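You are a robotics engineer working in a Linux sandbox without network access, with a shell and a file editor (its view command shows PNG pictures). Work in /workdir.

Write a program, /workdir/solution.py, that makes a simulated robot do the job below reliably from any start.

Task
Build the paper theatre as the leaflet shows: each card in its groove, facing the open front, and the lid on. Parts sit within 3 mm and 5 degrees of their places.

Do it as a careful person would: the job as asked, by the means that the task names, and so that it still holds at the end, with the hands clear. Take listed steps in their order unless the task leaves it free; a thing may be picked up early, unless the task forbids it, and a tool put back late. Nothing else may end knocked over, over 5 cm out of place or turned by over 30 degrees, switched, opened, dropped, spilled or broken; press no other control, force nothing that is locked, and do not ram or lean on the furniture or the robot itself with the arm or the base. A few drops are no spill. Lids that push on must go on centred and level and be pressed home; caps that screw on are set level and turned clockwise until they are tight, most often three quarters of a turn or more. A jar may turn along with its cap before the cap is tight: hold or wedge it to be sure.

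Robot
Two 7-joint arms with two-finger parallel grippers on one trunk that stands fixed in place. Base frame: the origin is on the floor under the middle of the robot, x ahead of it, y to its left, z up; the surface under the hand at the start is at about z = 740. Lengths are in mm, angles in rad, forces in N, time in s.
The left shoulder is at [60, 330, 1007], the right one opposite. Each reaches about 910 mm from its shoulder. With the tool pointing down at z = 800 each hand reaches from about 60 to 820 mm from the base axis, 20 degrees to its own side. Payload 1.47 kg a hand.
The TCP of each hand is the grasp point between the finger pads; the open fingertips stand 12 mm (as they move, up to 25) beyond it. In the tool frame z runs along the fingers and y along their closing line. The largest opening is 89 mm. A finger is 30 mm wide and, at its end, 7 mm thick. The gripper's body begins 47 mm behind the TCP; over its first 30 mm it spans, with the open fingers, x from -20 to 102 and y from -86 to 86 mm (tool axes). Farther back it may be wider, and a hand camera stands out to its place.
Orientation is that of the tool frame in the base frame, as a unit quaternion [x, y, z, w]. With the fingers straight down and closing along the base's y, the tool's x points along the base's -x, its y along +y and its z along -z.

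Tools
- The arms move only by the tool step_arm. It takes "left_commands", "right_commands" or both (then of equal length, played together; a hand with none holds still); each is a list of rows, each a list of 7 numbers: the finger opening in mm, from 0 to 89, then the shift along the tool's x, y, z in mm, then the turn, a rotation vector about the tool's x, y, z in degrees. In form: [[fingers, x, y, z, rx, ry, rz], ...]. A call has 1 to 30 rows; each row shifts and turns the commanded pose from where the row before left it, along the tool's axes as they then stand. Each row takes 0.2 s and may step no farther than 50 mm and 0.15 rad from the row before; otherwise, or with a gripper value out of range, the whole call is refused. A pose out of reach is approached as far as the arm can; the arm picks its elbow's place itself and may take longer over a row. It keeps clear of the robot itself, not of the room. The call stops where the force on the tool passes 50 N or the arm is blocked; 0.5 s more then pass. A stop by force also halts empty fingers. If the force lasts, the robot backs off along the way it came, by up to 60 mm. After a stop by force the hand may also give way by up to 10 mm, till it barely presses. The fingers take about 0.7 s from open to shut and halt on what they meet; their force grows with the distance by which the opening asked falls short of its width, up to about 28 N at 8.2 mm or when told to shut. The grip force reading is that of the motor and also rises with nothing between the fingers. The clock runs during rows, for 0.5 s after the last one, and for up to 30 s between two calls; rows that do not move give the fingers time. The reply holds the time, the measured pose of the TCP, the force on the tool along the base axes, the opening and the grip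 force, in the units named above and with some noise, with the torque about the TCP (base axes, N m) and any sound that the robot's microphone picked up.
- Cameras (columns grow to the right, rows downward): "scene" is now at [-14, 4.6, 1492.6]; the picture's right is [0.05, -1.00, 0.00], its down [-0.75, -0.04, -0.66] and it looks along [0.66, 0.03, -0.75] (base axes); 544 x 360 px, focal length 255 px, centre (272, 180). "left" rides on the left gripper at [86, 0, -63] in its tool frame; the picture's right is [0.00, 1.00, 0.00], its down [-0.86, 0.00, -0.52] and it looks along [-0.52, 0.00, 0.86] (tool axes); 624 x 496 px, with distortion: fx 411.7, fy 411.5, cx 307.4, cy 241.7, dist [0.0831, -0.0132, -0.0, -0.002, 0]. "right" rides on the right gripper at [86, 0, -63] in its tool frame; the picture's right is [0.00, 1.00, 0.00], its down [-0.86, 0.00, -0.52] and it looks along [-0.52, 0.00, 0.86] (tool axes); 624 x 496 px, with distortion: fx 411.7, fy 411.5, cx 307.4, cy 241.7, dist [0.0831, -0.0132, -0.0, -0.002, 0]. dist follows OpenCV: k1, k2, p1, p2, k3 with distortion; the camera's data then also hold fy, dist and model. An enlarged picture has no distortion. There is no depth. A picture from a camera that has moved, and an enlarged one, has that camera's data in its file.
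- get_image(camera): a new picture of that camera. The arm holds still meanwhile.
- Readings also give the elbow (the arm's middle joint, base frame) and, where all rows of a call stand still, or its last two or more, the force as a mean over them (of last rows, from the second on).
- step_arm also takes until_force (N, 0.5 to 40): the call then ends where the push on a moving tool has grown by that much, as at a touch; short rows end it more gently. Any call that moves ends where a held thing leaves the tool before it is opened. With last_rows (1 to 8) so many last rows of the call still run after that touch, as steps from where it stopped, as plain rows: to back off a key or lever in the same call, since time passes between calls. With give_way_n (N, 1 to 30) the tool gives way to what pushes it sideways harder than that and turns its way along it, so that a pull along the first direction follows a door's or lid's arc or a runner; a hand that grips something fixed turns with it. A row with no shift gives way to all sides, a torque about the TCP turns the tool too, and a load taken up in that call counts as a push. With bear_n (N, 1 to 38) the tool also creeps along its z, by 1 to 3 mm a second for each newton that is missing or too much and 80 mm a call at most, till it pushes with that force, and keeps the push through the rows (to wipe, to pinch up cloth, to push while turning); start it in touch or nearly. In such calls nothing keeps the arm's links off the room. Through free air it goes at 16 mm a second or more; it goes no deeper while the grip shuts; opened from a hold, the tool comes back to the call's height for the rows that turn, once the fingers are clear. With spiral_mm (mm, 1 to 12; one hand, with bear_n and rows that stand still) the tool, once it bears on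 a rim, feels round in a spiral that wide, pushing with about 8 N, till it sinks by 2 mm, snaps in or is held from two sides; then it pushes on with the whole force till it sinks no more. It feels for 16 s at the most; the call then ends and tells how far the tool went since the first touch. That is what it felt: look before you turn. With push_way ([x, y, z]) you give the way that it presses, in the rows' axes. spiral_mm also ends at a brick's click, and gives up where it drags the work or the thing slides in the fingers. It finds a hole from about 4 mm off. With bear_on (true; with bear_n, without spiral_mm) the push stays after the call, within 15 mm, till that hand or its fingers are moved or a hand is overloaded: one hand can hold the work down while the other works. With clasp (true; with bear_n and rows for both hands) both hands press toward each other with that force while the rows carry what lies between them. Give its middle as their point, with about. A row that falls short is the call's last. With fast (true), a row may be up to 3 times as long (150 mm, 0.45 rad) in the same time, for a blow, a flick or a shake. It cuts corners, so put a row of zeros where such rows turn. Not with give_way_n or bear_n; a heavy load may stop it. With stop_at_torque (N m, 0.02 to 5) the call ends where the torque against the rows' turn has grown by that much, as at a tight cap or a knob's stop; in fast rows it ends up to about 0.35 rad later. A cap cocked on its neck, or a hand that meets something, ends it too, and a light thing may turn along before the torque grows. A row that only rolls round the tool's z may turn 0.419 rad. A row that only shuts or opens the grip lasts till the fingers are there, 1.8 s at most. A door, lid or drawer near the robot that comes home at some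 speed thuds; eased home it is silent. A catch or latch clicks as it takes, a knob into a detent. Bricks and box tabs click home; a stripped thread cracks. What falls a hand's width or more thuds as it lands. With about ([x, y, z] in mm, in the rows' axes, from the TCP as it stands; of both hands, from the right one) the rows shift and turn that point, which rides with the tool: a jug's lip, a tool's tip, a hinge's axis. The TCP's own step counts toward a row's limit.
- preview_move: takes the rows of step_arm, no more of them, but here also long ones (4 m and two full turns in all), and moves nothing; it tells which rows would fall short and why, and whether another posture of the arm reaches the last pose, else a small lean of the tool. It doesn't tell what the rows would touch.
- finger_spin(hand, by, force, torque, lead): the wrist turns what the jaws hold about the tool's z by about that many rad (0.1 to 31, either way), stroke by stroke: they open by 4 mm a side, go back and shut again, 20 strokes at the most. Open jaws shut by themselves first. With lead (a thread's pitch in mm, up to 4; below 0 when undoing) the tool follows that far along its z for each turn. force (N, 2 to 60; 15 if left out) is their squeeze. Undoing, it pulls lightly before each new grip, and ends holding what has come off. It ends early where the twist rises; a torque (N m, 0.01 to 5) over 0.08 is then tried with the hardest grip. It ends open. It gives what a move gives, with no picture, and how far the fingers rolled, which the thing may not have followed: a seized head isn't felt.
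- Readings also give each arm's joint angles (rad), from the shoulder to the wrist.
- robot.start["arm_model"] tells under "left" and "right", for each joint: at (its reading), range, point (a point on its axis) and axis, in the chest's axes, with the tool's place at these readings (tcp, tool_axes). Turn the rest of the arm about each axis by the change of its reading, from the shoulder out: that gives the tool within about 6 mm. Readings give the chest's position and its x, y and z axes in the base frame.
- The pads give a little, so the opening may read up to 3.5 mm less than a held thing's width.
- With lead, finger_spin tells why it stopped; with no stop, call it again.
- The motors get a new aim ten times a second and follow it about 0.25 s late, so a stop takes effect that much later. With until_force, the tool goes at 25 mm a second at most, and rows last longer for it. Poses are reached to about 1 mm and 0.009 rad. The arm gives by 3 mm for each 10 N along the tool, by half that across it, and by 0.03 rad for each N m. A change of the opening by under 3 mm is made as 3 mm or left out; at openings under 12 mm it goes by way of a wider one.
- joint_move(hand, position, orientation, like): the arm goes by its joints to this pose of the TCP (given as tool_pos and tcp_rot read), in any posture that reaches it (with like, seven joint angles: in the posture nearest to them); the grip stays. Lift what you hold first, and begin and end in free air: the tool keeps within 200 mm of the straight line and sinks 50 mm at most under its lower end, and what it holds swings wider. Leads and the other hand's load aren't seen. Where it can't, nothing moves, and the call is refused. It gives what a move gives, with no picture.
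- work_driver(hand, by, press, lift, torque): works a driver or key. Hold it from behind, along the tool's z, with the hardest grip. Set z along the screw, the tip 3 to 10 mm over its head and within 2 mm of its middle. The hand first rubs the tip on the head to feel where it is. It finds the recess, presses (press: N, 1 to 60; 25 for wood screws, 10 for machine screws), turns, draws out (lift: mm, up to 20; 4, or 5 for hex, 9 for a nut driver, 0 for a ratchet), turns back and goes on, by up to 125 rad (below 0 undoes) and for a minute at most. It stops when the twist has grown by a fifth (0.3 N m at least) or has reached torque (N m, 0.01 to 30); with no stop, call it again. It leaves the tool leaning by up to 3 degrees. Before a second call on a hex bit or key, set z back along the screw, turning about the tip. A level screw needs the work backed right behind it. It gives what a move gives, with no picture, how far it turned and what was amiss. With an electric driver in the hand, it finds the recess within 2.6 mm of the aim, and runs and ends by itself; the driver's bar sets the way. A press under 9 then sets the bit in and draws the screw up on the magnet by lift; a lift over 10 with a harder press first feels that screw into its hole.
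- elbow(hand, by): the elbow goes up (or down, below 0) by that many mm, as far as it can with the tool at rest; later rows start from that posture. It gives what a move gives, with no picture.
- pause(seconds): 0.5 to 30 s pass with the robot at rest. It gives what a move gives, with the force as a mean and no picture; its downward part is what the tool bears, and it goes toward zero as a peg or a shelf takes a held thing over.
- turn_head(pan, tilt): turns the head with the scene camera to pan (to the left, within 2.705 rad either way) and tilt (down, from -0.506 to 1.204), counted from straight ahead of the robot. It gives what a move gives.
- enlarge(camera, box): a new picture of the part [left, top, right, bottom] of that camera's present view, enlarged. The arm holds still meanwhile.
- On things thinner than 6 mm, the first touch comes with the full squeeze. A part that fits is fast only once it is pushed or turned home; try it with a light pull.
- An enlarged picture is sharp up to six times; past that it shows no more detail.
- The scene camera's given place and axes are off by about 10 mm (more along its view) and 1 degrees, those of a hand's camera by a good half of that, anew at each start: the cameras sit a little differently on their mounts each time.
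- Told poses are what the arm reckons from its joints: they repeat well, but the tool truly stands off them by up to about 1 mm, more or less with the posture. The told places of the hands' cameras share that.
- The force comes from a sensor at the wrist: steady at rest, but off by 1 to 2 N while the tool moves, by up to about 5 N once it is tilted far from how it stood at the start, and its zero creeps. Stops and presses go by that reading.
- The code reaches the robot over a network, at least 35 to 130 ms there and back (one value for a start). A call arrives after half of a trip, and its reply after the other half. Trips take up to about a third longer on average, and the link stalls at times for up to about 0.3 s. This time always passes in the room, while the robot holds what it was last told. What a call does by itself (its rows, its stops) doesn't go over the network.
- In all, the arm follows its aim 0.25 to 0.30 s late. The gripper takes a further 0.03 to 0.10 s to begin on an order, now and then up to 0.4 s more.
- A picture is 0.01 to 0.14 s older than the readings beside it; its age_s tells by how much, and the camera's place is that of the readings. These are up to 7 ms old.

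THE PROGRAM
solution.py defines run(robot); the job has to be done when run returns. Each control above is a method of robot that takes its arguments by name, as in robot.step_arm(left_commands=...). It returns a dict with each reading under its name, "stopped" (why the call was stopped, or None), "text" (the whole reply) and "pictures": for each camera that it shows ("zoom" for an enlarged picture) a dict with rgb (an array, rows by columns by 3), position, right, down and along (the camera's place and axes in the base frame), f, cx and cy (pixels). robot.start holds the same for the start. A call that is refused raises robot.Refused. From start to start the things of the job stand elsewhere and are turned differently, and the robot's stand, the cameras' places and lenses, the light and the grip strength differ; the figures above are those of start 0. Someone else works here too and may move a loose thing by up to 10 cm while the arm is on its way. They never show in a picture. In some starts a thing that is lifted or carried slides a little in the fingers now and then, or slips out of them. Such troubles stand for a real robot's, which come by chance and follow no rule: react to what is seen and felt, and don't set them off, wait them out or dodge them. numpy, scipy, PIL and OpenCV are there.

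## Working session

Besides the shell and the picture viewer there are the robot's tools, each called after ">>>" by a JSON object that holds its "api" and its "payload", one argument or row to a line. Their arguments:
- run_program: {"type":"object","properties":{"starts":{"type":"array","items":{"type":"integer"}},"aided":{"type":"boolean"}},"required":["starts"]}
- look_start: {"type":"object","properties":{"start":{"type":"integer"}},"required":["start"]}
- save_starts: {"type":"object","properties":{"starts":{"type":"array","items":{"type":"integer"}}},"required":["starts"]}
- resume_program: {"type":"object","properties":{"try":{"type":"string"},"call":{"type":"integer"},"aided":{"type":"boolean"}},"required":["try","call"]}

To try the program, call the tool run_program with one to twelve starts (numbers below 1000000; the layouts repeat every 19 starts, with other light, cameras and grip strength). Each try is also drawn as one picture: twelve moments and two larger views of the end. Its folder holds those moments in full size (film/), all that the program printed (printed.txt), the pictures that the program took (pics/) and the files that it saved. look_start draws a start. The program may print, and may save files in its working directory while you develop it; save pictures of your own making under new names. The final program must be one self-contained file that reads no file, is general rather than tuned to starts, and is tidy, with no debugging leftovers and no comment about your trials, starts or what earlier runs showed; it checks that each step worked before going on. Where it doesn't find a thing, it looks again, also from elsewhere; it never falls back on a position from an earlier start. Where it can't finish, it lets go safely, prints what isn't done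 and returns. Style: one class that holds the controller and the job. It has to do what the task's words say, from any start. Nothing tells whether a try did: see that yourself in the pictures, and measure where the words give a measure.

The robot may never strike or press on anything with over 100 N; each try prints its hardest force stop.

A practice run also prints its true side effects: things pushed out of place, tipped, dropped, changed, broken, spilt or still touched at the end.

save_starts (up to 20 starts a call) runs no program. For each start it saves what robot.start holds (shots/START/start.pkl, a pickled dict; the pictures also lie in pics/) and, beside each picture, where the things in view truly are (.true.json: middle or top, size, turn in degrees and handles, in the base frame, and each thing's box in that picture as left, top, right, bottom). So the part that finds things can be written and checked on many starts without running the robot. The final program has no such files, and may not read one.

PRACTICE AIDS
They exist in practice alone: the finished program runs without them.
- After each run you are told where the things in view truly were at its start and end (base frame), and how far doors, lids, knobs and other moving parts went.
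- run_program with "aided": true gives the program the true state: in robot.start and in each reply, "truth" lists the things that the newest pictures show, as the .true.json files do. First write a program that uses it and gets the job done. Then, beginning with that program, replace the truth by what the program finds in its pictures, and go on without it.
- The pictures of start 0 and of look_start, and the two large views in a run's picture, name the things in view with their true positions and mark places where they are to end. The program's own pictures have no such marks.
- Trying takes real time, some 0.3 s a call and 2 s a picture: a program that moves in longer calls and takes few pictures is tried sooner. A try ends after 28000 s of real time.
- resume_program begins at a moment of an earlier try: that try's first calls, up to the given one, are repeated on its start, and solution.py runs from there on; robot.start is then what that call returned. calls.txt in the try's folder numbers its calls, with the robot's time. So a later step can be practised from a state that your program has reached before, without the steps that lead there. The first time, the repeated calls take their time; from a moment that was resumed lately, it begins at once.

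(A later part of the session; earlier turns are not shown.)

```bash
cd /workdir/dev; cat p5_job.py p7_main.py
```

```text
    # --------------------------------------------------------- finding parts

    def nearer_hand(self, pose):
        return min(SIDE, key=lambda hand: norm(pose[:3, 3] - self.arm[hand]["shoulder"]))

    def park(self, hand):
        try:
            if norm(self.tool(hand)[:3, 3] - self.parking(hand)[:3, 3]) > 10:
                self.travel(hand, self.parking(hand))
        except RuntimeError:
            self.unfold(hand)
        if np.abs(np.array(self.state[hand + "_joint angles"])[[0, 2, 4]]).max() > 1.0:
            self.unfold(hand)

    def park_hands(self):
        for hand in sorted(SIDE, key=lambda hand: self.tool(hand)[2, 3]):
            self.park(hand)

    def way_to(self, hand, pose):
        """Up, across above everything on the table, and down to a pose."""
        return [self.leaned(hand, shifted(end, UP * (TRAVEL - end[2, 3])))
                for end in (self.tool(hand), pose) if end[2, 3] < TRAVEL - 5] + [pose]

    def travel(self, hand, pose):
        return self.move(hand, *self.way_to(hand, pose))

    def hover(self, hand, point, yaw, aside=0.0, back=20.0):
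        """Brings the hand over a point so that its camera has what lies below in view."""
        self.park(OTHER[hand])
        self.travel(hand, self.leaned(hand, pointing_down(point, yaw) @ frame((back, aside, 0))))
        return self.look(hand)

    def survey(self, by_hand=False):
        """Pictures of the whole table, each with the place that it shows."""
        if by_hand:
            zones = [(x, y, TABLE + 290) for y in (450, 200, -50, -300) for x in (450, 680)]
            self.tiles = [(self.hover("left" if y > 0 else "right", (x, y, z), 180), (x, y))
                          for x, y, z in zones]
        self.park_hands()
        if not by_hand:
            self.tiles = [(self.zoom((640, y, TABLE + 40), 640), (640, y)) for y in (420, 80, -260)]

    def sightings(self, name):
        """Yields where a part seems to be: by the last survey first, then by new ones."""
        height = {"case": 0.0, "lid": BOARD + LID_HEIGHT}.get(name, BOARD + CARD[2])
        swing = 180 if name in ("case", "lid") else 60
        for attempt in range(4):
            if attempt:
                self.survey(by_hand=attempt == 2)
            jitter = upright((3 * attempt, 3 * attempt, TABLE + height), 2 * attempt - 90)
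            sure, pose = max((self.locate(view, name, shifted(jitter, (*zone, 0)), 260, swing, ROUGH)
                              for view, zone in self.tiles), key=lambda result: result[0])
            if sure > (0.5 if attempt < 2 else 0.35):
                yield levelled(pose, TABLE + height)
        raise RuntimeError(f"the {name} was not found")

    def calibrate(self, hand):
        """Looks at the case from four sides, for its place and for how the hand's camera sits."""
        views, seen = [], []
        case = self.place["case"]
        for yaw, aside in ((90, 40), (150, -40), (210, 40), (270, -40))[::SIDE[hand]]:
            views.append(self.hover(hand, carry(case, UP * (CASE_Z + 135)), yaw, aside))
            sure, pose = self.locate(views[-1], "case", case, 56, 15, ROUGH, lifts=np.arange(-18, 19, 4.5))
            if sure < 0.7:
                return False
            seen.append(pose)
            case = levelled(pose)
        terms = np.vstack([np.c_[view["told"][:3, :3], -np.eye(3)[:, :2]] for view in views])
        gaps = np.concatenate([UP * TABLE - pose[:3, 3] for pose in seen])
        solution = np.linalg.lstsq(terms, gaps, rcond=None)[0]
        if np.abs(terms @ solution - gaps).max() > 3:
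            return False
        self.mount[hand] = shifted(self.mount[hand], solution[:3])
        case = upright((*solution[3:], TABLE), yaw_of(case))
        (case,), (share,), self.mount = self.fit(views, [("case", case, STANDING * (1, 1, 0.05, 1, 1, 1))],
                                                 loose={hand: UNKNOWN_MOUNT}, reaches=(8, 6, 4, 3, 2))
        self.place["case"] = case
        return share > 0.7

    def calibrate_head(self):
        """Sets the head's camera by the case, whose place a hand has just measured."""
        case = self.place["case"]
        self.park_hands()
        view = self.zoom(carry(case, UP * 50), 400)
        sure, seen = self.locate(view, "case", case, 56, 10, ROUGH)
        if sure < 0.6:
            return False
        shift = view["told"][:3, :3].T @ (case[:3, 3] - seen[:3, 3])
        self.mount["scene"] = shifted(self.mount["scene"], shift)
        _, (share,), self.mount = self.fit([view], [("case", case, FIXED)], loose={"scene": UNKNOWN_MOUNT * 2})
        return share > 0.6

    # -------------------------------------------------------------- the case

    def work_place(self):
        """A bare place that both hands reach well, with a clear way to it from the case."""
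        view, start = self.look("scene"), self.place["case"][:3, 3]
        corner, cell = np.array([250.0, -350.0, TABLE]), 5.0
        grid = corner + cell * np.stack(np.mgrid[:130, :160, :1], -1)[:, :, 0]
        wooden = sample(tone(view, "wood"), project(view, carry(inv(self.eye(view)), grid)))
        bare = (cv2.blur(wooden, (5, 5)) > 0.3) | (norm(grid - start, axis=2) < 100)
        room = cell * cv2.distanceTransform(bare.astype(np.uint8), cv2.DIST_L2, 5)

        def cost(spot):
            way = sample(room, (line(start, spot, 12) - corner)[:, 1::-1] / cell)
            there = room[tuple(((spot - corner)[:2] / cell).astype(int))]
            return norm(spot[:2] - (450, 30)) + 8 * max(110 - there, 0) + 4 * max(95 - way.min(), 0)

        return upright(min(grid[30:70:2, 40:120:2].reshape(-1, 3), key=cost), -90)

    def wall_hold(self, hand, goal):
        """The handiest hold on a wall of the case for carrying it to the goal."""
        case, options = self.place["case"], []
        level, side = CASE_Z - 8, (CASE_X + RIB_X) / 2
        for point, yaw, bother in (((0, (CASE_Y + WALL_Y) / 2, level), 0, 0),
                                   ((side, 12, level), 90, 80), ((-side, 12, level), 90, 80)):
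            for flip in (0, 180):
                pose = case @ pointing_down(point, yaw + flip)
                along = pose[:3, 0] * np.sign(pose[:3, 0] @ (pose[:3, 3] - self.arm[hand]["shoulder"]))
                try:
                    hold = inv(case) @ shifted(self.leaned(hand, shifted(pose, UP * 40), along), UP * -40)
                except RuntimeError:
                    continue
                (first, roll), (last, end_roll) = (self.split(hand, at @ hold) for at in (case, goal))
                strain = 10 * max(abs(roll) - 140, abs(end_roll) - 140, 0)
                options.append((bother + strain + 10 * norm(first[3:6]) + abs(last[6] - first[6]) / 2,
                                hold, last[6] - first[6]))
        if not options:
            raise RuntimeError("the case is out of reach")
        return min(options, key=lambda option: option[0])[1:]

    def carry_case(self, hand, goal):
        case = self.place["case"]
        hold, turn = self.wall_hold(hand, goal)
        self.opening[hand] = 34.0
        self.travel(hand, shifted(case @ hold, UP * 42))
        if self.move(hand, case @ hold, step=5, until=5) and self.grip(hand, 0.0) > 3:
            way = [upright(case[:3, 3] + (goal - case)[:3, 3] * part + UP * 20, yaw_of(case) + turn * part)
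                   for part in np.linspace(0, 1, int(abs(turn) / 5) + 12)]
            if self.move(hand, *[pose @ hold for pose in way], step=12):
                self.move(hand, goal @ hold, step=4, until=8)
            self.place["case"] = levelled(self.tool(hand) @ inv(hold))
        self.grip(hand, 34.0)
        self.move(hand, self.tool(hand) @ frame((0, 0, -45)), step=15)
        self.opening[hand] = OPEN

    def set_out_case(self):
        """Stands the case between the hands with its open front toward the robot."""
        for _ in range(3):
            for case in self.sightings("case"):
                self.place["case"], hand = case, self.nearer_hand(case)
                if self.calibrate(hand) and self.calibrate_head():
                    break
            goal = self.work_place()
            self.carry_case(hand, goal)
            if all(self.calibrate(hand) for hand in (hand, OTHER[hand])):
                if (apart(goal, self.place["case"]) < (40, 15)).all() and self.calibrate_head():
                    return
            self.survey()
        raise RuntimeError("the case could not be set out")

    # ------------------------------------------------------ taking and aiming

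    def find(self, name, offset, spread):
        """The hand for a part and the part's pose, as that hand sees it from an offset."""
        for pose in self.sightings(name):
            for _ in range(3):
                hand = self.nearer_hand(pose)
                self.opening[hand] = OPEN
                yaw = 180 if name == "lid" else yaw_of(pose) + (180 if hand == "left" else 0)
                view = self.hover(hand, carry(pose, offset), yaw)
                sure, seen = self.locate(view, name, pose, 48, 25, spread)
                if sure < 0.6:
                    break
                if (apart(pose, seen) < (15, 12)).all():
                    return hand, seen
                pose = levelled(seen, pose[2, 3])

    def sight(self, hand, name, held):
        """Measures the case and the part held over it, with the head and the hand at once.

        Gives the part's pose in the hand, or None where the two were not both made out.
        """
        case, part = levelled(self.place["case"]), self.tool(hand) @ held
        views = [self.zoom(carry(case, UP * 95), 380), self.look(hand)]
        if name == "lid":
            spread = BY_KNOB
            _, part = self.locate(views[1], name, part, 8, 15, spread, lifts=(-10, -5, 0), axes=part[:3, :3])
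        else:
            spread = PINCHED
            _, part = self.locate(views[0], name, part, 24, 25, spread, axes=part[:3, [2, 0, 1]])
        sure, case = self.locate(views[0], "case", case, 12, 5, STANDING, screens=[(name, part)])
        if sure < 0.55:
            wide = self.zoom(carry(case, UP * 50), 640)
            sure, case = self.locate(wide, "case", case, 136, 60, STANDING, screens=[(name, part)])
            if sure > 0.5:
                self.place["case"] = levelled(case)
            return None
        (case, part), shares, _ = self.fit(views, [("case", levelled(case), STANDING), (name, part, spread)],
                                           loose={"scene": KNOWN_MOUNT}, reaches=(8, 6, 4, 3, 2, 2))
        self.note("sight", name, shares, inv(case) @ part, inv(self.tool(hand)) @ part, case)
        if min(shares) < 0.6:
            return None
        self.place["case"] = case
        return inv(self.tool(hand)) @ part

    def line_up(self, hand, name, held, goal):
        """Steers the held part to a pose in the case's frame; gives its pose in the hand."""
        clearance = 22.0
        for attempt in range(8):
            aim = self.place["case"] @ shifted(goal, UP * clearance)
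            if apart(aim, self.tool(hand) @ held)[0] > 50:
                self.travel(hand, aim @ inv(held))
            else:
                self.move(hand, aim @ inv(held), step=8)
            if not self.holds(hand):
                raise RuntimeError(f"the {name} slipped out of the fingers")
            seen = self.sight(hand, name, held)
            if seen is None:
                clearance = 24.0 + 3 * attempt
                continue
            held = seen
            if (apart(self.place["case"] @ goal, self.tool(hand) @ held) < (2.5, 1.5)).all():
                return held
            clearance = 0.0
        raise RuntimeError(f"the {name} could not be lined up with the case")

    def lead(self, hand, held, poses, step, until):
        """Leads the held part through poses in the case's frame, up to a touch."""
        return self.move(hand, *[self.place["case"] @ pose @ inv(held) for pose in poses], step=step, until=until)

    # ------------------------------------------------------------- the cards

    def take_card(self, name):
        """Draws a card from its stand; gives the hand and the card's pose in it."""
        hand, card = self.find("standing " + name, (0, -50, 125), LEANING)
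        self.last_seen, hold = card[:3, 3], edge_hold(0, 180 if hand == "left" else 0)
        grasp = self.leaned(hand, card @ hold, card[:3, 1], carry(card, (0, 0, -CARD[2])))
        self.opening[hand] = 30.0 + 2.5 * apart(card @ hold, grasp)[1]
        self.move(hand, self.leaned(hand, grasp @ frame((0, 0, -35))))
        if not self.move(hand, grasp, step=5, until=4) or not 0.6 < self.grip(hand, 0.0) < 4:
            self.let_go(hand)
            raise RuntimeError(f"the {name} card was missed")
        self.move(hand, self.leaned(hand, grasp @ frame((0, 0, -25))), step=5)
        return hand, inv(hold)

    def insert_card(self, name, hand, held):
        """Dips one corner into the groove, draws it to the wall, and levels the card going down."""
        groove = GROOVES[ORDER.index(name)]

        def dipped(gap, height, tilt=4.0):
            corner = (WALL_X - gap + min(height, 0) * np.tan(np.radians(tilt)), groove, CASE_Z + height)
            return frame(corner, (0, tilt, 0)) @ frame((-CARD[0], 0, CARD[2]))

        for attempt in range(5):
            held = self.line_up(hand, name, held, dipped(2.6, 5))
            level = frame((0, groove, CASE_Z + CARD[2] - 16))
            tips = carry(level @ inv(held), [(-15, 0, FINGERTIP), (15, 0, FINGERTIP)])[:, 2].min() - CASE_Z
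            push = 0.3 + 0.4 * attempt
            if (self.lead(hand, held, [dipped(2.6, 5), dipped(2.6, -4)], 1.5, 3.5)
                    and self.lead(hand, held, [dipped(-push, -4), dipped(-push, -12)], 1.5, 7)
                    and self.lead(hand, held, [level, shifted(level, UP * (2.5 - tips))], 4, 9)):
                self.grip(hand, 20.0)
                return
            self.note("blocked", name, inv(self.place["case"]) @ self.tool(hand) @ held)
            depth = CASE_Z + CARD[2] - (inv(self.place["case"]) @ self.tool(hand) @ held)[2, 3]
            self.move(hand, shifted(self.aim[hand], UP * (depth + 25)), step=5)
        raise RuntimeError(f"the {name} card would not go into its groove")

    def seat(self, name):
        return frame((0, GROOVES[ORDER.index(name)], FLOOR + CARD[2]))

    def card_is_seated(self, name):
        view = self.zoom(carry(self.place["case"], UP * 60), 350)
        _, case = self.locate(view, "case", levelled(self.place["case"]), 12, 5, STANDING)
        (case, card), shares, _ = self.fit([view], [("case", case, STANDING),
                                                    (name, case @ self.seat(name), SLOTTED)])
        self.note("seated", name, shares, inv(case) @ card)
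        return min(shares) > 0.5 and (apart(case @ self.seat(name), card) < (2.5, 2)).all()

    def install_card(self, name):
        """Brings a card into its groove, from its stand or from wherever it has got to."""
        self.last_seen = dict(self.things(None))[name][:3, 3]
        for attempt in range(6):
            try:
                self.insert_card(name, *(self.regain_card(name) if attempt else self.take_card(name)))
            except RuntimeError as trouble:
                print(f"Trying again, as {trouble}.")
            self.park_hands()
            if not any(map(self.holds, SIDE)) and self.card_is_seated(name):
                self.models["case"]["boxes"].append(carry(self.seat(name), [-CARD, CARD]))
                self.waiting.remove(name)
                return
        raise LookupError(f"the {name} card could not be seated")

    # --------------------------------------------------------------- the lid

    def find_fallen_lid(self):
        """Searches for the lid on the table, on the case and leaning on it; gives a hand and its pose."""
        self.check_places()
        case = levelled(self.place["case"])
        for zone in self.zones():
            views = self.look_around(zone, (-100, 0, 100))
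            guesses = [(upright((*zone[:2], TABLE + 18), 0), 200)]
            if norm((case[:3, 3] - zone)[:2]) < 250:
                guesses += [(case @ frame(UP * (CASE_Z + 8)), 56)]
                guesses += [(case @ upright(0, yaw) @ frame((0, -105, 65), (50, 0, 0)), 56) for yaw in range(0, 360, 90)]
            sure, lid = max((self.locate(view, "lid", guess, span, 180, FALLEN, axes=guess[:3, :3])
                             for view in views for guess, span in guesses), key=lambda result: result[0])
            (lid,), (share,), _ = self.fit(views, [("lid", lid, FALLEN)], reaches=(14, 8, 5, 3, 2), screens=self.things("lid"))
            self.note("fallen lid", sure, share, lid)
            if min(sure, share) > 0.55:
                self.last_seen = lid[:3, 3]
                return self.nearer_hand(lid), lid
        raise LookupError("the lid was not found")

    def take_lid(self, hand, lid):
        """Lifts the lid by its knob; gives the lid's pose in the hand."""
        case = self.place["case"]
        outline = np.stack(np.mgrid[-45:116:20, -90:91:20, :1], -1).reshape(-1, 3)

        def cost(hold):
            beside = np.abs(carry(inv(case) @ lid @ hold, outline))[:, :2] - (CASE_X, CASE_Y)
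            rolls = [abs(self.split(hand, at @ hold)[1]) for at in (lid, case)]
            return max(rolls) + 20 * max(10 - beside.max(1).min(), 0)

        hold = min((pointing_down(UP * (FINGERTIP + 2), yaw) for yaw in range(0, 360, 15)), key=cost)
        self.opening[hand] = 50.0
        self.park(OTHER[hand])
        self.travel(hand, lid @ shifted(hold, UP * 35))
        if not self.move(hand, lid @ hold, step=5, until=5) or not 15 < self.grip(hand, 0.0) < 28:
            self.let_go(hand)
            raise RuntimeError("the lid was missed")
        self.move(hand, shifted(lid @ hold, UP * 20), step=5)
        return inv(hold)

    def put_lid_on(self, hand, held):
        """Hooks a back corner of the lid over the case's, draws it snug, levels and presses it."""
        def dipped(gap, height, tilt=3.0):
            corner = frame((CASE_X + gap, CASE_Y + gap, CASE_Z + height), (-tilt, tilt, 0))
            return corner @ frame((-CASE_X - LID_PLAY, -CASE_Y - LID_PLAY, LID_HEIGHT))

        for attempt in range(5):
            held = self.line_up(hand, "lid", held, dipped(3, 5))
            pull = 0.2 + 0.3 * attempt
            if (self.lead(hand, held, [dipped(3, 5), dipped(3, -3.5)], 1.5, 4)
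                    and self.lead(hand, held, [dipped(-pull, -3.5), dipped(-pull, -3.5, 1.5), dipped(-pull, -3.5, 0)], 1, 8)):
                self.lead(hand, held, [shifted(LID_HOME, UP * 3), shifted(LID_HOME, UP * -7)], 1, 15)
                self.note("lid down", inv(self.place["case"]) @ self.tool(hand) @ held)
                self.grip(hand, 50.0)
                return
            self.note("blocked lid", inv(self.place["case"]) @ self.tool(hand) @ held)
            self.move(hand, shifted(self.aim[hand], UP * 25), step=5)
        raise RuntimeError("the lid would not go on")

    def lid_is_on(self, hand):
        self.opening[hand], home = OPEN, self.place["case"] @ LID_HOME
        view = self.hover(hand, carry(home, UP * 146), 180)
        sure, lid = self.locate(view, "lid", home, 12, 5, ROUGH)
        self.note("lid on", sure, inv(home) @ lid)
        return sure > 0.6 and (apart(home, lid) < (2.4, 1.5)).all()

    def install_lid(self):
        hand, self.last_seen = self.nearer_hand(self.place["lid"]), self.place["lid"][:3, 3]
        for attempt in range(6):
            try:
                hand, lid = self.find_fallen_lid() if attempt else self.find("lid", UP * 170, STANDING)
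                self.put_lid_on(hand, self.take_lid(hand, lid))
            except RuntimeError as trouble:
                print(f"Trying again, as {trouble}.")
                if self.holds(hand):
                    self.let_go(hand)
            if self.lid_is_on(hand):
                return
        raise LookupError("the lid could not be put on")

    # ----------------------------------------------------------------- the job

    def get_ready(self):
        for hand in SIDE:
            self.unfold(hand)
        self.state = self.robot.turn_head(pan=0.1, tilt=0.85)
        self.overview = self.look("scene")
        self.survey()
        self.set_out_case()
        self.survey()
        self.note_places()

    def build(self):
        try:
            self.get_ready()
            for name in ORDER:
                self.install_card(name)
            self.install_lid()
            print("The theatre is built.")
        except Exception as trouble:
            print(f"Given up, as {trouble}. Not in place: {', '.join([*self.waiting, 'lid'])}.")
        for hand in SIDE:
            with suppress(RuntimeError, self.robot.Refused):
                if self.holds(hand):
                    self.let_go(hand)
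                self.park(hand)


def run(robot):
    Theatre(robot).build()
```

```bash
cd /workdir/dev; cat p6_recover.py
```

```text
    # ------------------------------------------------- finding a fallen card

    def things(self, fallen):
        """What stands on the table beside a fallen part, each with its pose."""
        things = [(name, pose) for name, pose in self.place.items() if name != fallen]
        for board, stands in STANDS.items():
            things += [(name, self.place[board] @ frame((x, y, BOARD + CARD[2])))
                       for name, (x, y) in stands.items() if name in self.waiting and name != fallen]
        return things

    def note_places(self):
        """Notes where the lid and the two boards with their stands are."""
        self.place["lid"] = next(self.sightings("lid"))
        for board, stands in STANDS.items():
            name, (x, y) = next(iter(stands.items()))
            self.place[board] = levelled(next(self.sightings("standing " + name))) @ frame((-x, -y, 0))

    def check_places(self):
        """Looks from the head whether the loose things are still where they were."""
        self.park_hands()
        for name, pose in self.place.items():
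            view = self.zoom(pose[:3, 3], 640)
            sure, seen = self.locate(view, name, pose, 120, 45, STANDING)
            if sure > 0.6 and (apart(pose, seen) > (6, 3)).any():
                self.place[name] = levelled(seen, pose[2, 3])

    def zones(self):
        """Places to search: where a part was last, and then all over the table."""
        zones = [np.array([x, y, TABLE]) for x in (380, 650) for y in (-300, -30, 240, 510)]
        return [self.last_seen, *sorted(zones, key=lambda zone: norm(zone - self.last_seen))]

    def look_around(self, point, rolls):
        """Pictures of a place from several sides."""
        hand = self.nearer_hand(frame(point))
        line = (point - self.arm[hand]["shoulder"])[:2]
        point = [*(point[:2] + line * max(330 / norm(line) - 1, 0)), TABLE + 260]
        self.opening[hand] = OPEN
        return [self.hover(hand, point, heading(line) + 180 + roll, back=60) for roll in rolls]

    def distance_field(self, views, name, grid):
        """How far each point lies outside the space that has a card's colour in all views."""
        gaps, cap = [], 20.0
        for view in views:
            local = carry(inv(self.eye(view)), grid)
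            pixels = project(view, local)
            inside = ((pixels > 0) & (pixels < np.array(view["image"].shape[1::-1]) - 1)).all(-1)
            gaps.append(np.where(inside, sample(colour_distance(view, name), pixels) * local[..., 2], np.nan))
        gaps = np.array(gaps)
        near = ((gaps < cap).sum(0) >= 2) & (grid[..., 2] > TABLE - 1)
        for view, gap in zip(views, gaps):
            shown = self.unhidden(view, self.eye(view), grid[near], self.things(name))
            gap[near] = np.where(shown | (gap[near] < 0), gap[near], np.nan)
        field = np.clip(np.nan_to_num(gaps, nan=-cap).max(0), -cap, cap)
        return np.where(near, np.where(np.isfinite(gaps).sum(0) >= 2, field, cap / 2), cap)

    def coloured_share(self, views, name, pose):
        """How much of a card's border, where it should be in sight, has the card's colour."""
        points, hits = carry(pose, rectangle(CARD[0] - 4, CARD[2] - 4, 10)[:, [0, 2, 1]]), []
        for view in views:
            eye = self.eye(view)
            shown = points[self.unhidden(view, eye, points, self.things(name))]
            if len(shown):
                hits += list(sample(colour_distance(view, name), project(view, carry(inv(eye), shown))) < 0.005)
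        return sum(hits) / max(len(hits), 50)

    def search_views(self, views, name, middle, span):
        """How surely, and in what pose, a card lies in any way within span of a place."""
        step = span / 45.0
        low = np.array([*(middle[:2] - span), TABLE + 1 - step])
        grid = low + step * np.stack(np.mgrid[:91, :91, :int(230 / step)], -1)
        field = self.distance_field(views, name, grid)
        seeds, guesses = grid[np.abs(field) < step / 2], []
        for pose in fit_outline(field, low, step, seeds) if len(seeds) > 20 else ():
            if len(guesses) < 5 and all(norm(pose[:3, 3] - other[:3, 3]) > 8 for other in guesses):
                guesses.append(pose)
        if norm((self.place["case"][:3, 3] - middle)[:2]) < span:
            guesses += [self.place["case"] @ self.seat(other) for other in self.waiting]
        best = 0.0, None
        for pose in guesses:
            (pose,), (share,), _ = self.fit(views, [(name, pose, FALLEN)], reaches=(10, 7, 5, 3, 2),
                                            screens=self.things(name))
            best = max(best, (share * self.coloured_share(views, name, pose), pose), key=lambda result: result[0])
        return best

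    def find_fallen(self, name):
        """Searches for a card; gives its pose, but for which edge is its top and which face its front."""
        for zone in self.zones():
            views = self.look_around(zone, (-120, 0, 120))
            sure, card = self.search_views(views, name, zone, 220)
            if sure > 0.2 and (sure < 0.75 or norm((card[:3, 3] - zone)[:2]) > 110):
                views += self.look_around(card[:3, 3], (150, 60, -60, -150))
                sure, card = self.search_views(views, name, card[:3, 3], 140)
            if sure > 0.5:
                break
        else:
            raise LookupError(f"the {name} card was not found")
        loose = [(thing, pose, STANDING / 2) for thing, pose in self.place.items()]
        cards = [(name, card)] + [thing for thing in self.things(name) if thing[0] in ORDER]
        poses, shares, _ = self.fit(views, loose, reaches=(12, 8, 5, 3, 2), screens=cards)
        self.note("refined", shares, [inv(a[1]) @ b for a, b in zip(loose, poses)])
        self.place.update({thing[0]: pose for thing, pose, share in zip(loose, poses, shares) if share > 0.45})
        self.last_seen = card[:3, 3]
        return card if card[2, 1] > 0 else card @ frame(turn=(0, 0, 180))

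    # ---------------------------------------------- picking a fallen card up

    def relief(self, fallen):
        """Heights of the table, of the things on it, of the robot and of the walls about it."""
        boards = np.array([self.place[board][:3, 3] for board in STANDS])
        back, right = boards[:, 0].max() + 210, boards[:, 1].min() - 310
        walls = [((back, right, 0), (1200, boards[:, 1].max(), 1500)), ((0, -900, 0), (1200, right, 1500))]
        return relief_of([(pose, self.models[name]["boxes"]) for name, pose in self.things(fallen)]
                         + [(np.eye(4), BODY + walls), (self.table, [((0, -1200, -30), (1200, 1200, 0))])])

    def grasps(self, relief, card):
        """Holds on a lying or leaning card that keep the hand clear of everything, the best first.

        A pinch takes an edge between the pads; a scoop puts one pad under a raised edge.
        """
        options = []
        for edge, flip, offset in product(range(4), (0, 180), np.linspace(-1, 1, 9)):
            offset *= CARD[2 if edge % 2 else 0] - 10
            for skew, bend, depth, opening in product((-40, -20, 0, 20, 40), (-12, 0, 12), (PINCH, 8), (14, 28)):
                if opening > 20 or not bend:
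                    options.append((abs(skew) / 2 + 2 * abs(bend) + (28 - opening) / 2, opening,
                                    (edge, flip, offset, skew, bend, depth, 0)))
            slope = np.degrees(np.arcsin((card @ card_edge(edge))[2, 2]))
            for rise, depth in product((25, 34, 42), (14, 10, 7)):
                if 12 < rise - slope < 50:
                    options.append((20 + rise - slope, 18, (edge, flip, offset, 0, rise - slope, depth, 8.5)))
        found = []
        for cost, opening, hold in options:
            pose = card @ edge_hold(*hold)
            if pose[2, 2] > -0.4:
                continue
            way = pose @ np.array([frame((0, 0, -back)) for back in (0, 15, 35)])
            room = headroom(relief, way, *hand_outline(opening)).min()
            cost += abs(hold[2]) / 4 + 3 * (PINCH - hold[5]) + 30 * pose[2, 2] - 3 * min(room, 4)
            found += [(cost + norm(pose[:3, 3] - self.arm[hand]["shoulder"]) / 30, hand, opening, hold)
                      for hand in SIDE if room > (-1 if hold[6] else 1.5) and self.can_reach(hand, way).all()]
        return [grasp[1:] for grasp in sorted(found)]

    def best_grasp(self, relief, card, missed=()):
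        """The best hold that an arm can get to and that is unlike those missed, as (hand, opening, hold)."""
        grasps = [grasp for grasp in self.grasps(relief, card)
                  if all(norm((card @ edge_hold(*grasp[2]) - pose)[:3, 3]) > 15 for pose in missed)]
        for hand, opening, hold in grasps[:4] + grasps[4::len(grasps) // 10 + 1]:
            pose = card @ edge_hold(*hold)
            if self.way_is_open(hand, *self.way_to(hand, pose @ frame((0, 0, -30))), pose):
                return hand, opening, hold
        return None

    def draw_near(self, hand, name, card, pose):
        """Stops short of a pose by a card and looks again; gives the card's pose, or None if it is gone."""
        self.park(OTHER[hand])
        self.travel(hand, pose @ frame((0, 0, -30)))
        (card,), (share,), _ = self.fit([self.look(hand)], [(name, card, FALLEN / 4)],
                                        reaches=(14, 8, 5, 3), screens=self.things(name))
        return card if share > 0.35 else None

    def pick_up(self, name, card, hand, opening, hold):
        """Takes a fallen card by a hold and lifts it clear; tells whether the hand has it."""
        self.opening[hand] = opening
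        card = self.draw_near(hand, name, card, card @ edge_hold(*hold))
        if card is None:
            return False
        grasp, outward = card @ edge_hold(*hold), np.zeros(3)
        if hold[6]:
            outward[:2] = (card @ card_edge(hold[0]))[:2, 2]
        self.move(hand, shifted(grasp @ frame((0, 0, -30)), 2.5 * outward))
        self.move(hand, shifted(grasp @ frame((0, 0, 1.5)), 2.5 * outward), step=2.5, until=3)
        short = self.tool(hand)[2, 3] - grasp[2, 3]
        self.note("short", short)
        if short < 0.4 * hold[5]:
            self.move(hand, shifted(grasp, UP * short), step=2.5)
            self.grip(hand, 0.0)
        if self.holds(hand) and self.state[hand + "_finger_gap"] < 12:
            self.move(hand, self.leaned(hand, shifted(self.aim[hand], 70 * UP - 14 * outward)), step=3)
        if not self.holds(hand) or self.state[hand + "_finger_gap"] > 4:
            self.let_go(hand)
            return False
        high = shifted(self.aim[hand], UP * (TABLE + 280 - self.aim[hand][2, 3]))
        return self.move(hand, self.leaned(hand, high), step=15)

    # ------------------------------------ pushing a card to where it is taken

    def measure_table(self):
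        """Finds the table's front edge, where the wood ends toward the robot."""
        points = []
        for hand in SIDE:
            self.opening[hand] = OPEN
            view = self.hover(hand, (400, 130 * SIDE[hand], TABLE + 260), 180)
            grid = np.stack(np.meshgrid(np.arange(140, 380.0), np.arange(0, 260, 10) * SIDE[hand], TABLE), -1)[:, :, 0]
            light = sample(tone(view, "light"), project(view, carry(inv(self.eye(view)), grid)))
            for row, shades in zip(grid, light):
                rise = np.argmax(shades > np.mean(np.percentile(shades, (3, 80))))
                if rise > 5 and self.unhidden(view, self.eye(view), row[[rise - 5, rise + 5]], []).all():
                    points.append(row[rise])
        points = np.reshape(points, (-1, 3))
        if len(points) < 12:
            raise RuntimeError("the table's edge was not found")
        slope, middle = siegelslopes(points[:, 0], points[:, 1])
        self.table = upright((middle, 0, TABLE), -np.degrees(np.arctan(slope)))

    def strokes(self, relief, card):
        """Yields the pushes that a lying card allows, as (hand, first pose, shift, card's pose after).

        The narrow sides of both fingers push an edge, square to it or aslant, sliding on the ground.
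        """
        sides = [card @ card_edge(edge) for edge in range(4)]
        rims = [carry(side, line((-half, 0, 0), (half, 0, 0), 15)) for side, half in zip(sides, CARD[[0, 2, 0, 2]])]
        for edge, slant in product(range(4), (0, -20, 20)):
            gap = 7 + abs(slant) / 2
            start = (upright((*sides[edge][:2, 3], 0), heading(-sides[edge][:3, 2]))
                     @ upright((0, -0.7 * slant, 0), slant) @ frame((-gap, 0, 0)))
            lengths, way = np.arange(0, 120 if slant else 520, 8.0), start[:3, 0]
            moves = np.maximum(lengths - gap, 0)[:, None] * way
            tips = carry(start, list(product((0, -15, -30), (-26, -20, 20, 26), (0,))))
            tips[:, 2] = height_at(relief, tips)
            floor, clear = glide(relief, tips, lengths[:, None] * way)
            if not TABLE <= floor[0] < rims[edge][:, 2].max() + 1.5:
                continue
            front = np.vstack([rim for rim, side in zip(rims, sides) if side[:3, 2] @ way > 0.1])
            clear &= glide(relief, front, moves, TABLE)[1] & (floor >= TABLE)
            clear[1:] &= (glide(relief, rims[edge], moves, TABLE)[0] > floor - 3)[:-1]
            on_table = carry(inv(self.table), card[:3, 3] + moves)
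            clear &= (on_table[:, 0] > 12) & (on_table[:, 1] < 630)
            runs = []
            for flip in (0, 180):
                first = start @ frame(turn=(0, 2, 0)) @ pointing_down((-15, 0, fingertip(PUSHING)), flip)
                poses = np.tile(first, (len(floor), 1, 1))
                poses[:, :3, 3] += lengths[:, None] * way + floor[:, None] * UP
                fits = clear & (headroom(relief, poses, *hand_outline(PUSHING)) > -1)
                runs += [(np.argmin([*(fits & self.can_reach(hand, poses)), False]), hand, poses[0]) for hand in SIDE]
            count, hand, first = max(runs, key=lambda run: run[0] + (run[1] == self.nearer_hand(card)) / 2)
            ground = glide(relief, np.vstack(rims), moves, TABLE)[0]
            for i in range(2, count):
                yaw = heading(card[:3, 0]) + (0 if edge % 2 else slant * norm(moves[i]) / 200)
                yield hand, first, lengths[i] * way, lying((*(card[:3, 3] + moves[i])[:2], ground[i]), yaw)

    def plan_nudge(self, relief, card):
        """A short push after which an edge of a card that lies on something stands out enough to be taken."""
        best = 5, None
        for *push, after in self.strokes(relief, card):
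            if round(norm(push[2])) in (24, 40):
                slid = card @ frame(carry(inv(card), after[:3, 3]) * (1, 0, 1))
                best = max(best, (len(self.grasps(relief, slid)), push), key=lambda result: result[0])
        return best[1]

    def plan_route(self, relief, card):
        """The first of a few pushes that bring a card part way over the table's edge, where a hand gets at it."""
        queue, seen = [(0.0, 0, 0, False, card, None)], set()
        while queue and len(seen) < 12000:
            _, _, pushes, there, card, first = heappop(queue)
            if there and len(self.grasps(relief, card)) > 5:
                return first
            for *push, after in self.strokes(relief, card):
                x, y, _ = carry(inv(self.table), after[:3, 3])
                aside = max(np.abs(self.edge_places - y).min() - 25, 0)
                there = x < 24 and not aside
                key = (x // 14, y // 24, yaw_of(after @ frame(turn=(90, 0, 0))) // 6, there)
                if key not in seen:
                    seen.add(key)
                    rest = 0 if there else 1 + np.hypot(x, aside) / 150
                    heappush(queue, (pushes + rest, len(seen), pushes + 1, there, after, first or push))
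        return None

    def plan_push(self, name, card):
        """The next push for a card that no hand can take as it lies, as (hand, first pose, shift)."""
        push = self.plan_nudge(self.relief(name), card) if card[2, 3] > TABLE + 10 else None
        if push is None:
            if self.edge_places is None:
                self.measure_table()
                self.park_hands()
                relief = self.relief(name)
                self.edge_places = np.array([y for y in (-50, 0, 50, 550, 600) if y == 600
                                             or self.best_grasp(relief, self.table @ lying((18, y, 0), 90))])
            push = self.plan_route(self.relief(name), card)
        if push is None or card[2, 1] < 0.9:
            raise LookupError(f"no way was found to get at the {name} card")
        return push

    def push(self, name, card, hand, first, shift):
        """Sets the fingertips down behind a card and slides them over the ground."""
        self.opening[hand] = PUSHING
        seen = self.draw_near(hand, name, card, first)
        if seen is None or norm((seen - card)[:2, 3]) > 4:
            return
        self.move(hand, shifted(first, UP * 6))
        touched = not self.move(hand, shifted(first, UP * -5), step=1.5, until=3)
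        self.note("touched", touched, self.tool(hand)[:3, 3] - first[:3, 3])
        if touched and abs(self.tool(hand)[2, 3] - first[2, 3]) < 3:
            self.play(hand, self.still(hand, 4), bear_n=6)
            self.track(hand, self.tool(hand))
            last = shifted(first, shift + UP * (self.aim[hand][2, 3] - first[2, 3]))
            self.play(hand, self.rows(hand, [last], 8) + self.still(hand), bear_n=6)
            self.track(hand, self.tool(hand))
            self.last_seen = card[:3, 3] + shift
        self.move(hand, *[shifted(self.aim[hand], UP * up - 3 * shift / norm(shift)) for up in (3, 30)])

    def recover_card(self, name):
        """Takes up a card that has fallen or stuck; gives the hand that has it."""
        self.check_places()
        missed = []
        for _ in range(18):
            card = self.find_fallen(name)
            grasp = self.best_grasp(self.relief(name), card, missed)
            self.note("grasp", grasp)
            if grasp is None:
                self.push(name, card, *self.plan_push(name, card))
            elif self.pick_up(name, card, *grasp):
                return grasp[0]
            else:
                missed.append(card @ edge_hold(*grasp[2]))
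        raise LookupError(f"the {name} card could not be taken up")

    # ------------------------------------------ turning a card the right way

    def meeting_pose(self, hand, flip=180):
        """Where a hand holds a card in the air for the head to see and the other hand to take."""
        middle = frame((430, 0, TABLE + 240), (-45 * SIDE[hand], 0, 0))
        return middle @ pointing_down(UP * 55, 90 * SIDE[hand] + flip)

    def show(self, hand, name, held, pose):
        """Holds a card before the head; gives the picture and the card's pose in the hand."""
        self.travel(hand, pose)
        if not self.holds(hand):
            raise RuntimeError(f"the {name} card slipped out of the fingers")
        card = self.tool(hand) @ held
        view = self.zoom(card[:3, 3], 330)
        sure, card = self.locate(view, name, card, 60, 90, PINCHED, axes=card[:3, [2, 0, 1]])
        if sure < 0.5:
            raise RuntimeError(f"the {name} card was not made out in the hand")
        return view, inv(self.tool(hand)) @ card

    def read_faces(self, hand, name):
        """Looks at both faces of a held card; gives its pose in the hand with top and front right."""
        colour, having, lacking = MARKS[name]
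        held, readings = inv(edge_hold(0, 0)), []
        for flip in (0, 180):
            view, held = self.show(hand, name, held, self.meeting_pose(hand, flip))
            for turn in ((0, 0, 0), (180, 0, 0), (0, 180, 0), (0, 0, 180)):
                local = inv(self.eye(view)) @ self.tool(hand) @ held @ frame(turn=turn)
                if local[:3, 1] @ local[:3, 3] > 0:
                    shades = [sample(tone(view, colour), project(view, carry(local, np.insert(marks, 1, 0, 1)))).mean()
                              for marks in (having, lacking)]
                    readings.append((shades[0] - shades[1], turn))
        self.note("faces", name, readings)
        return held @ frame(turn=max(readings)[1])

    def hand_over(self, hand, name, held, edge):
        """The other hand takes a held card by the middle of an edge; gives the card's pose in it."""
        taker = OTHER[hand]
        holds = [edge_hold(edge, flip) for flip in (0, 180)]
        hold = min(holds, key=lambda hold: (self.meeting_pose(taker) @ inv(held @ hold))[2, 2])
        _, held = self.show(hand, name, held, self.meeting_pose(taker) @ inv(held @ hold))
        grasp = self.tool(hand) @ held @ hold
        self.opening[taker] = 30.0
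        self.move(taker, grasp @ frame((0, 0, -120)), grasp @ frame((0, 0, -40)))
        if not (self.move(taker, grasp, step=5, until=4) and self.grip(taker, 0.0) > 0.5):
            self.let_go(taker)
            raise RuntimeError(f"the {name} card was not handed over")
        self.note("both", self.state["left_wrist_force"], self.state["right_wrist_force"])
        self.grip(hand, 30.0)
        self.move(hand, self.aim[hand] @ frame((0, 0, -90)))
        self.park(hand)
        return inv(hold)

    def regain_card(self, name):
        """Gets a card, held askew or fallen, well by its top edge; gives the hand and the card's pose in it."""
        hand = next(filter(self.holds, SIDE), None) or self.recover_card(name)
        held = self.read_faces(hand, name)
        for _ in range(4):
            tip, axis = carry(inv(held), (0, 0, FINGERTIP)), inv(held)[:3, 2]
            if abs(tip[0]) < 25 and 10 < CARD[2] - tip[2] < 30 and -axis[2] > 0.93:
                return hand, held
            outward = [card_edge(edge)[:3, 2] for edge in range(4)]
            edge = min((0, 1, 3), key=lambda edge: abs(outward[edge] @ axis) - 0.3 * (edge == 0))
            hand, held = OTHER[hand], self.hand_over(hand, name, held, edge)
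        raise RuntimeError(f"the {name} card could not be turned upright")
```

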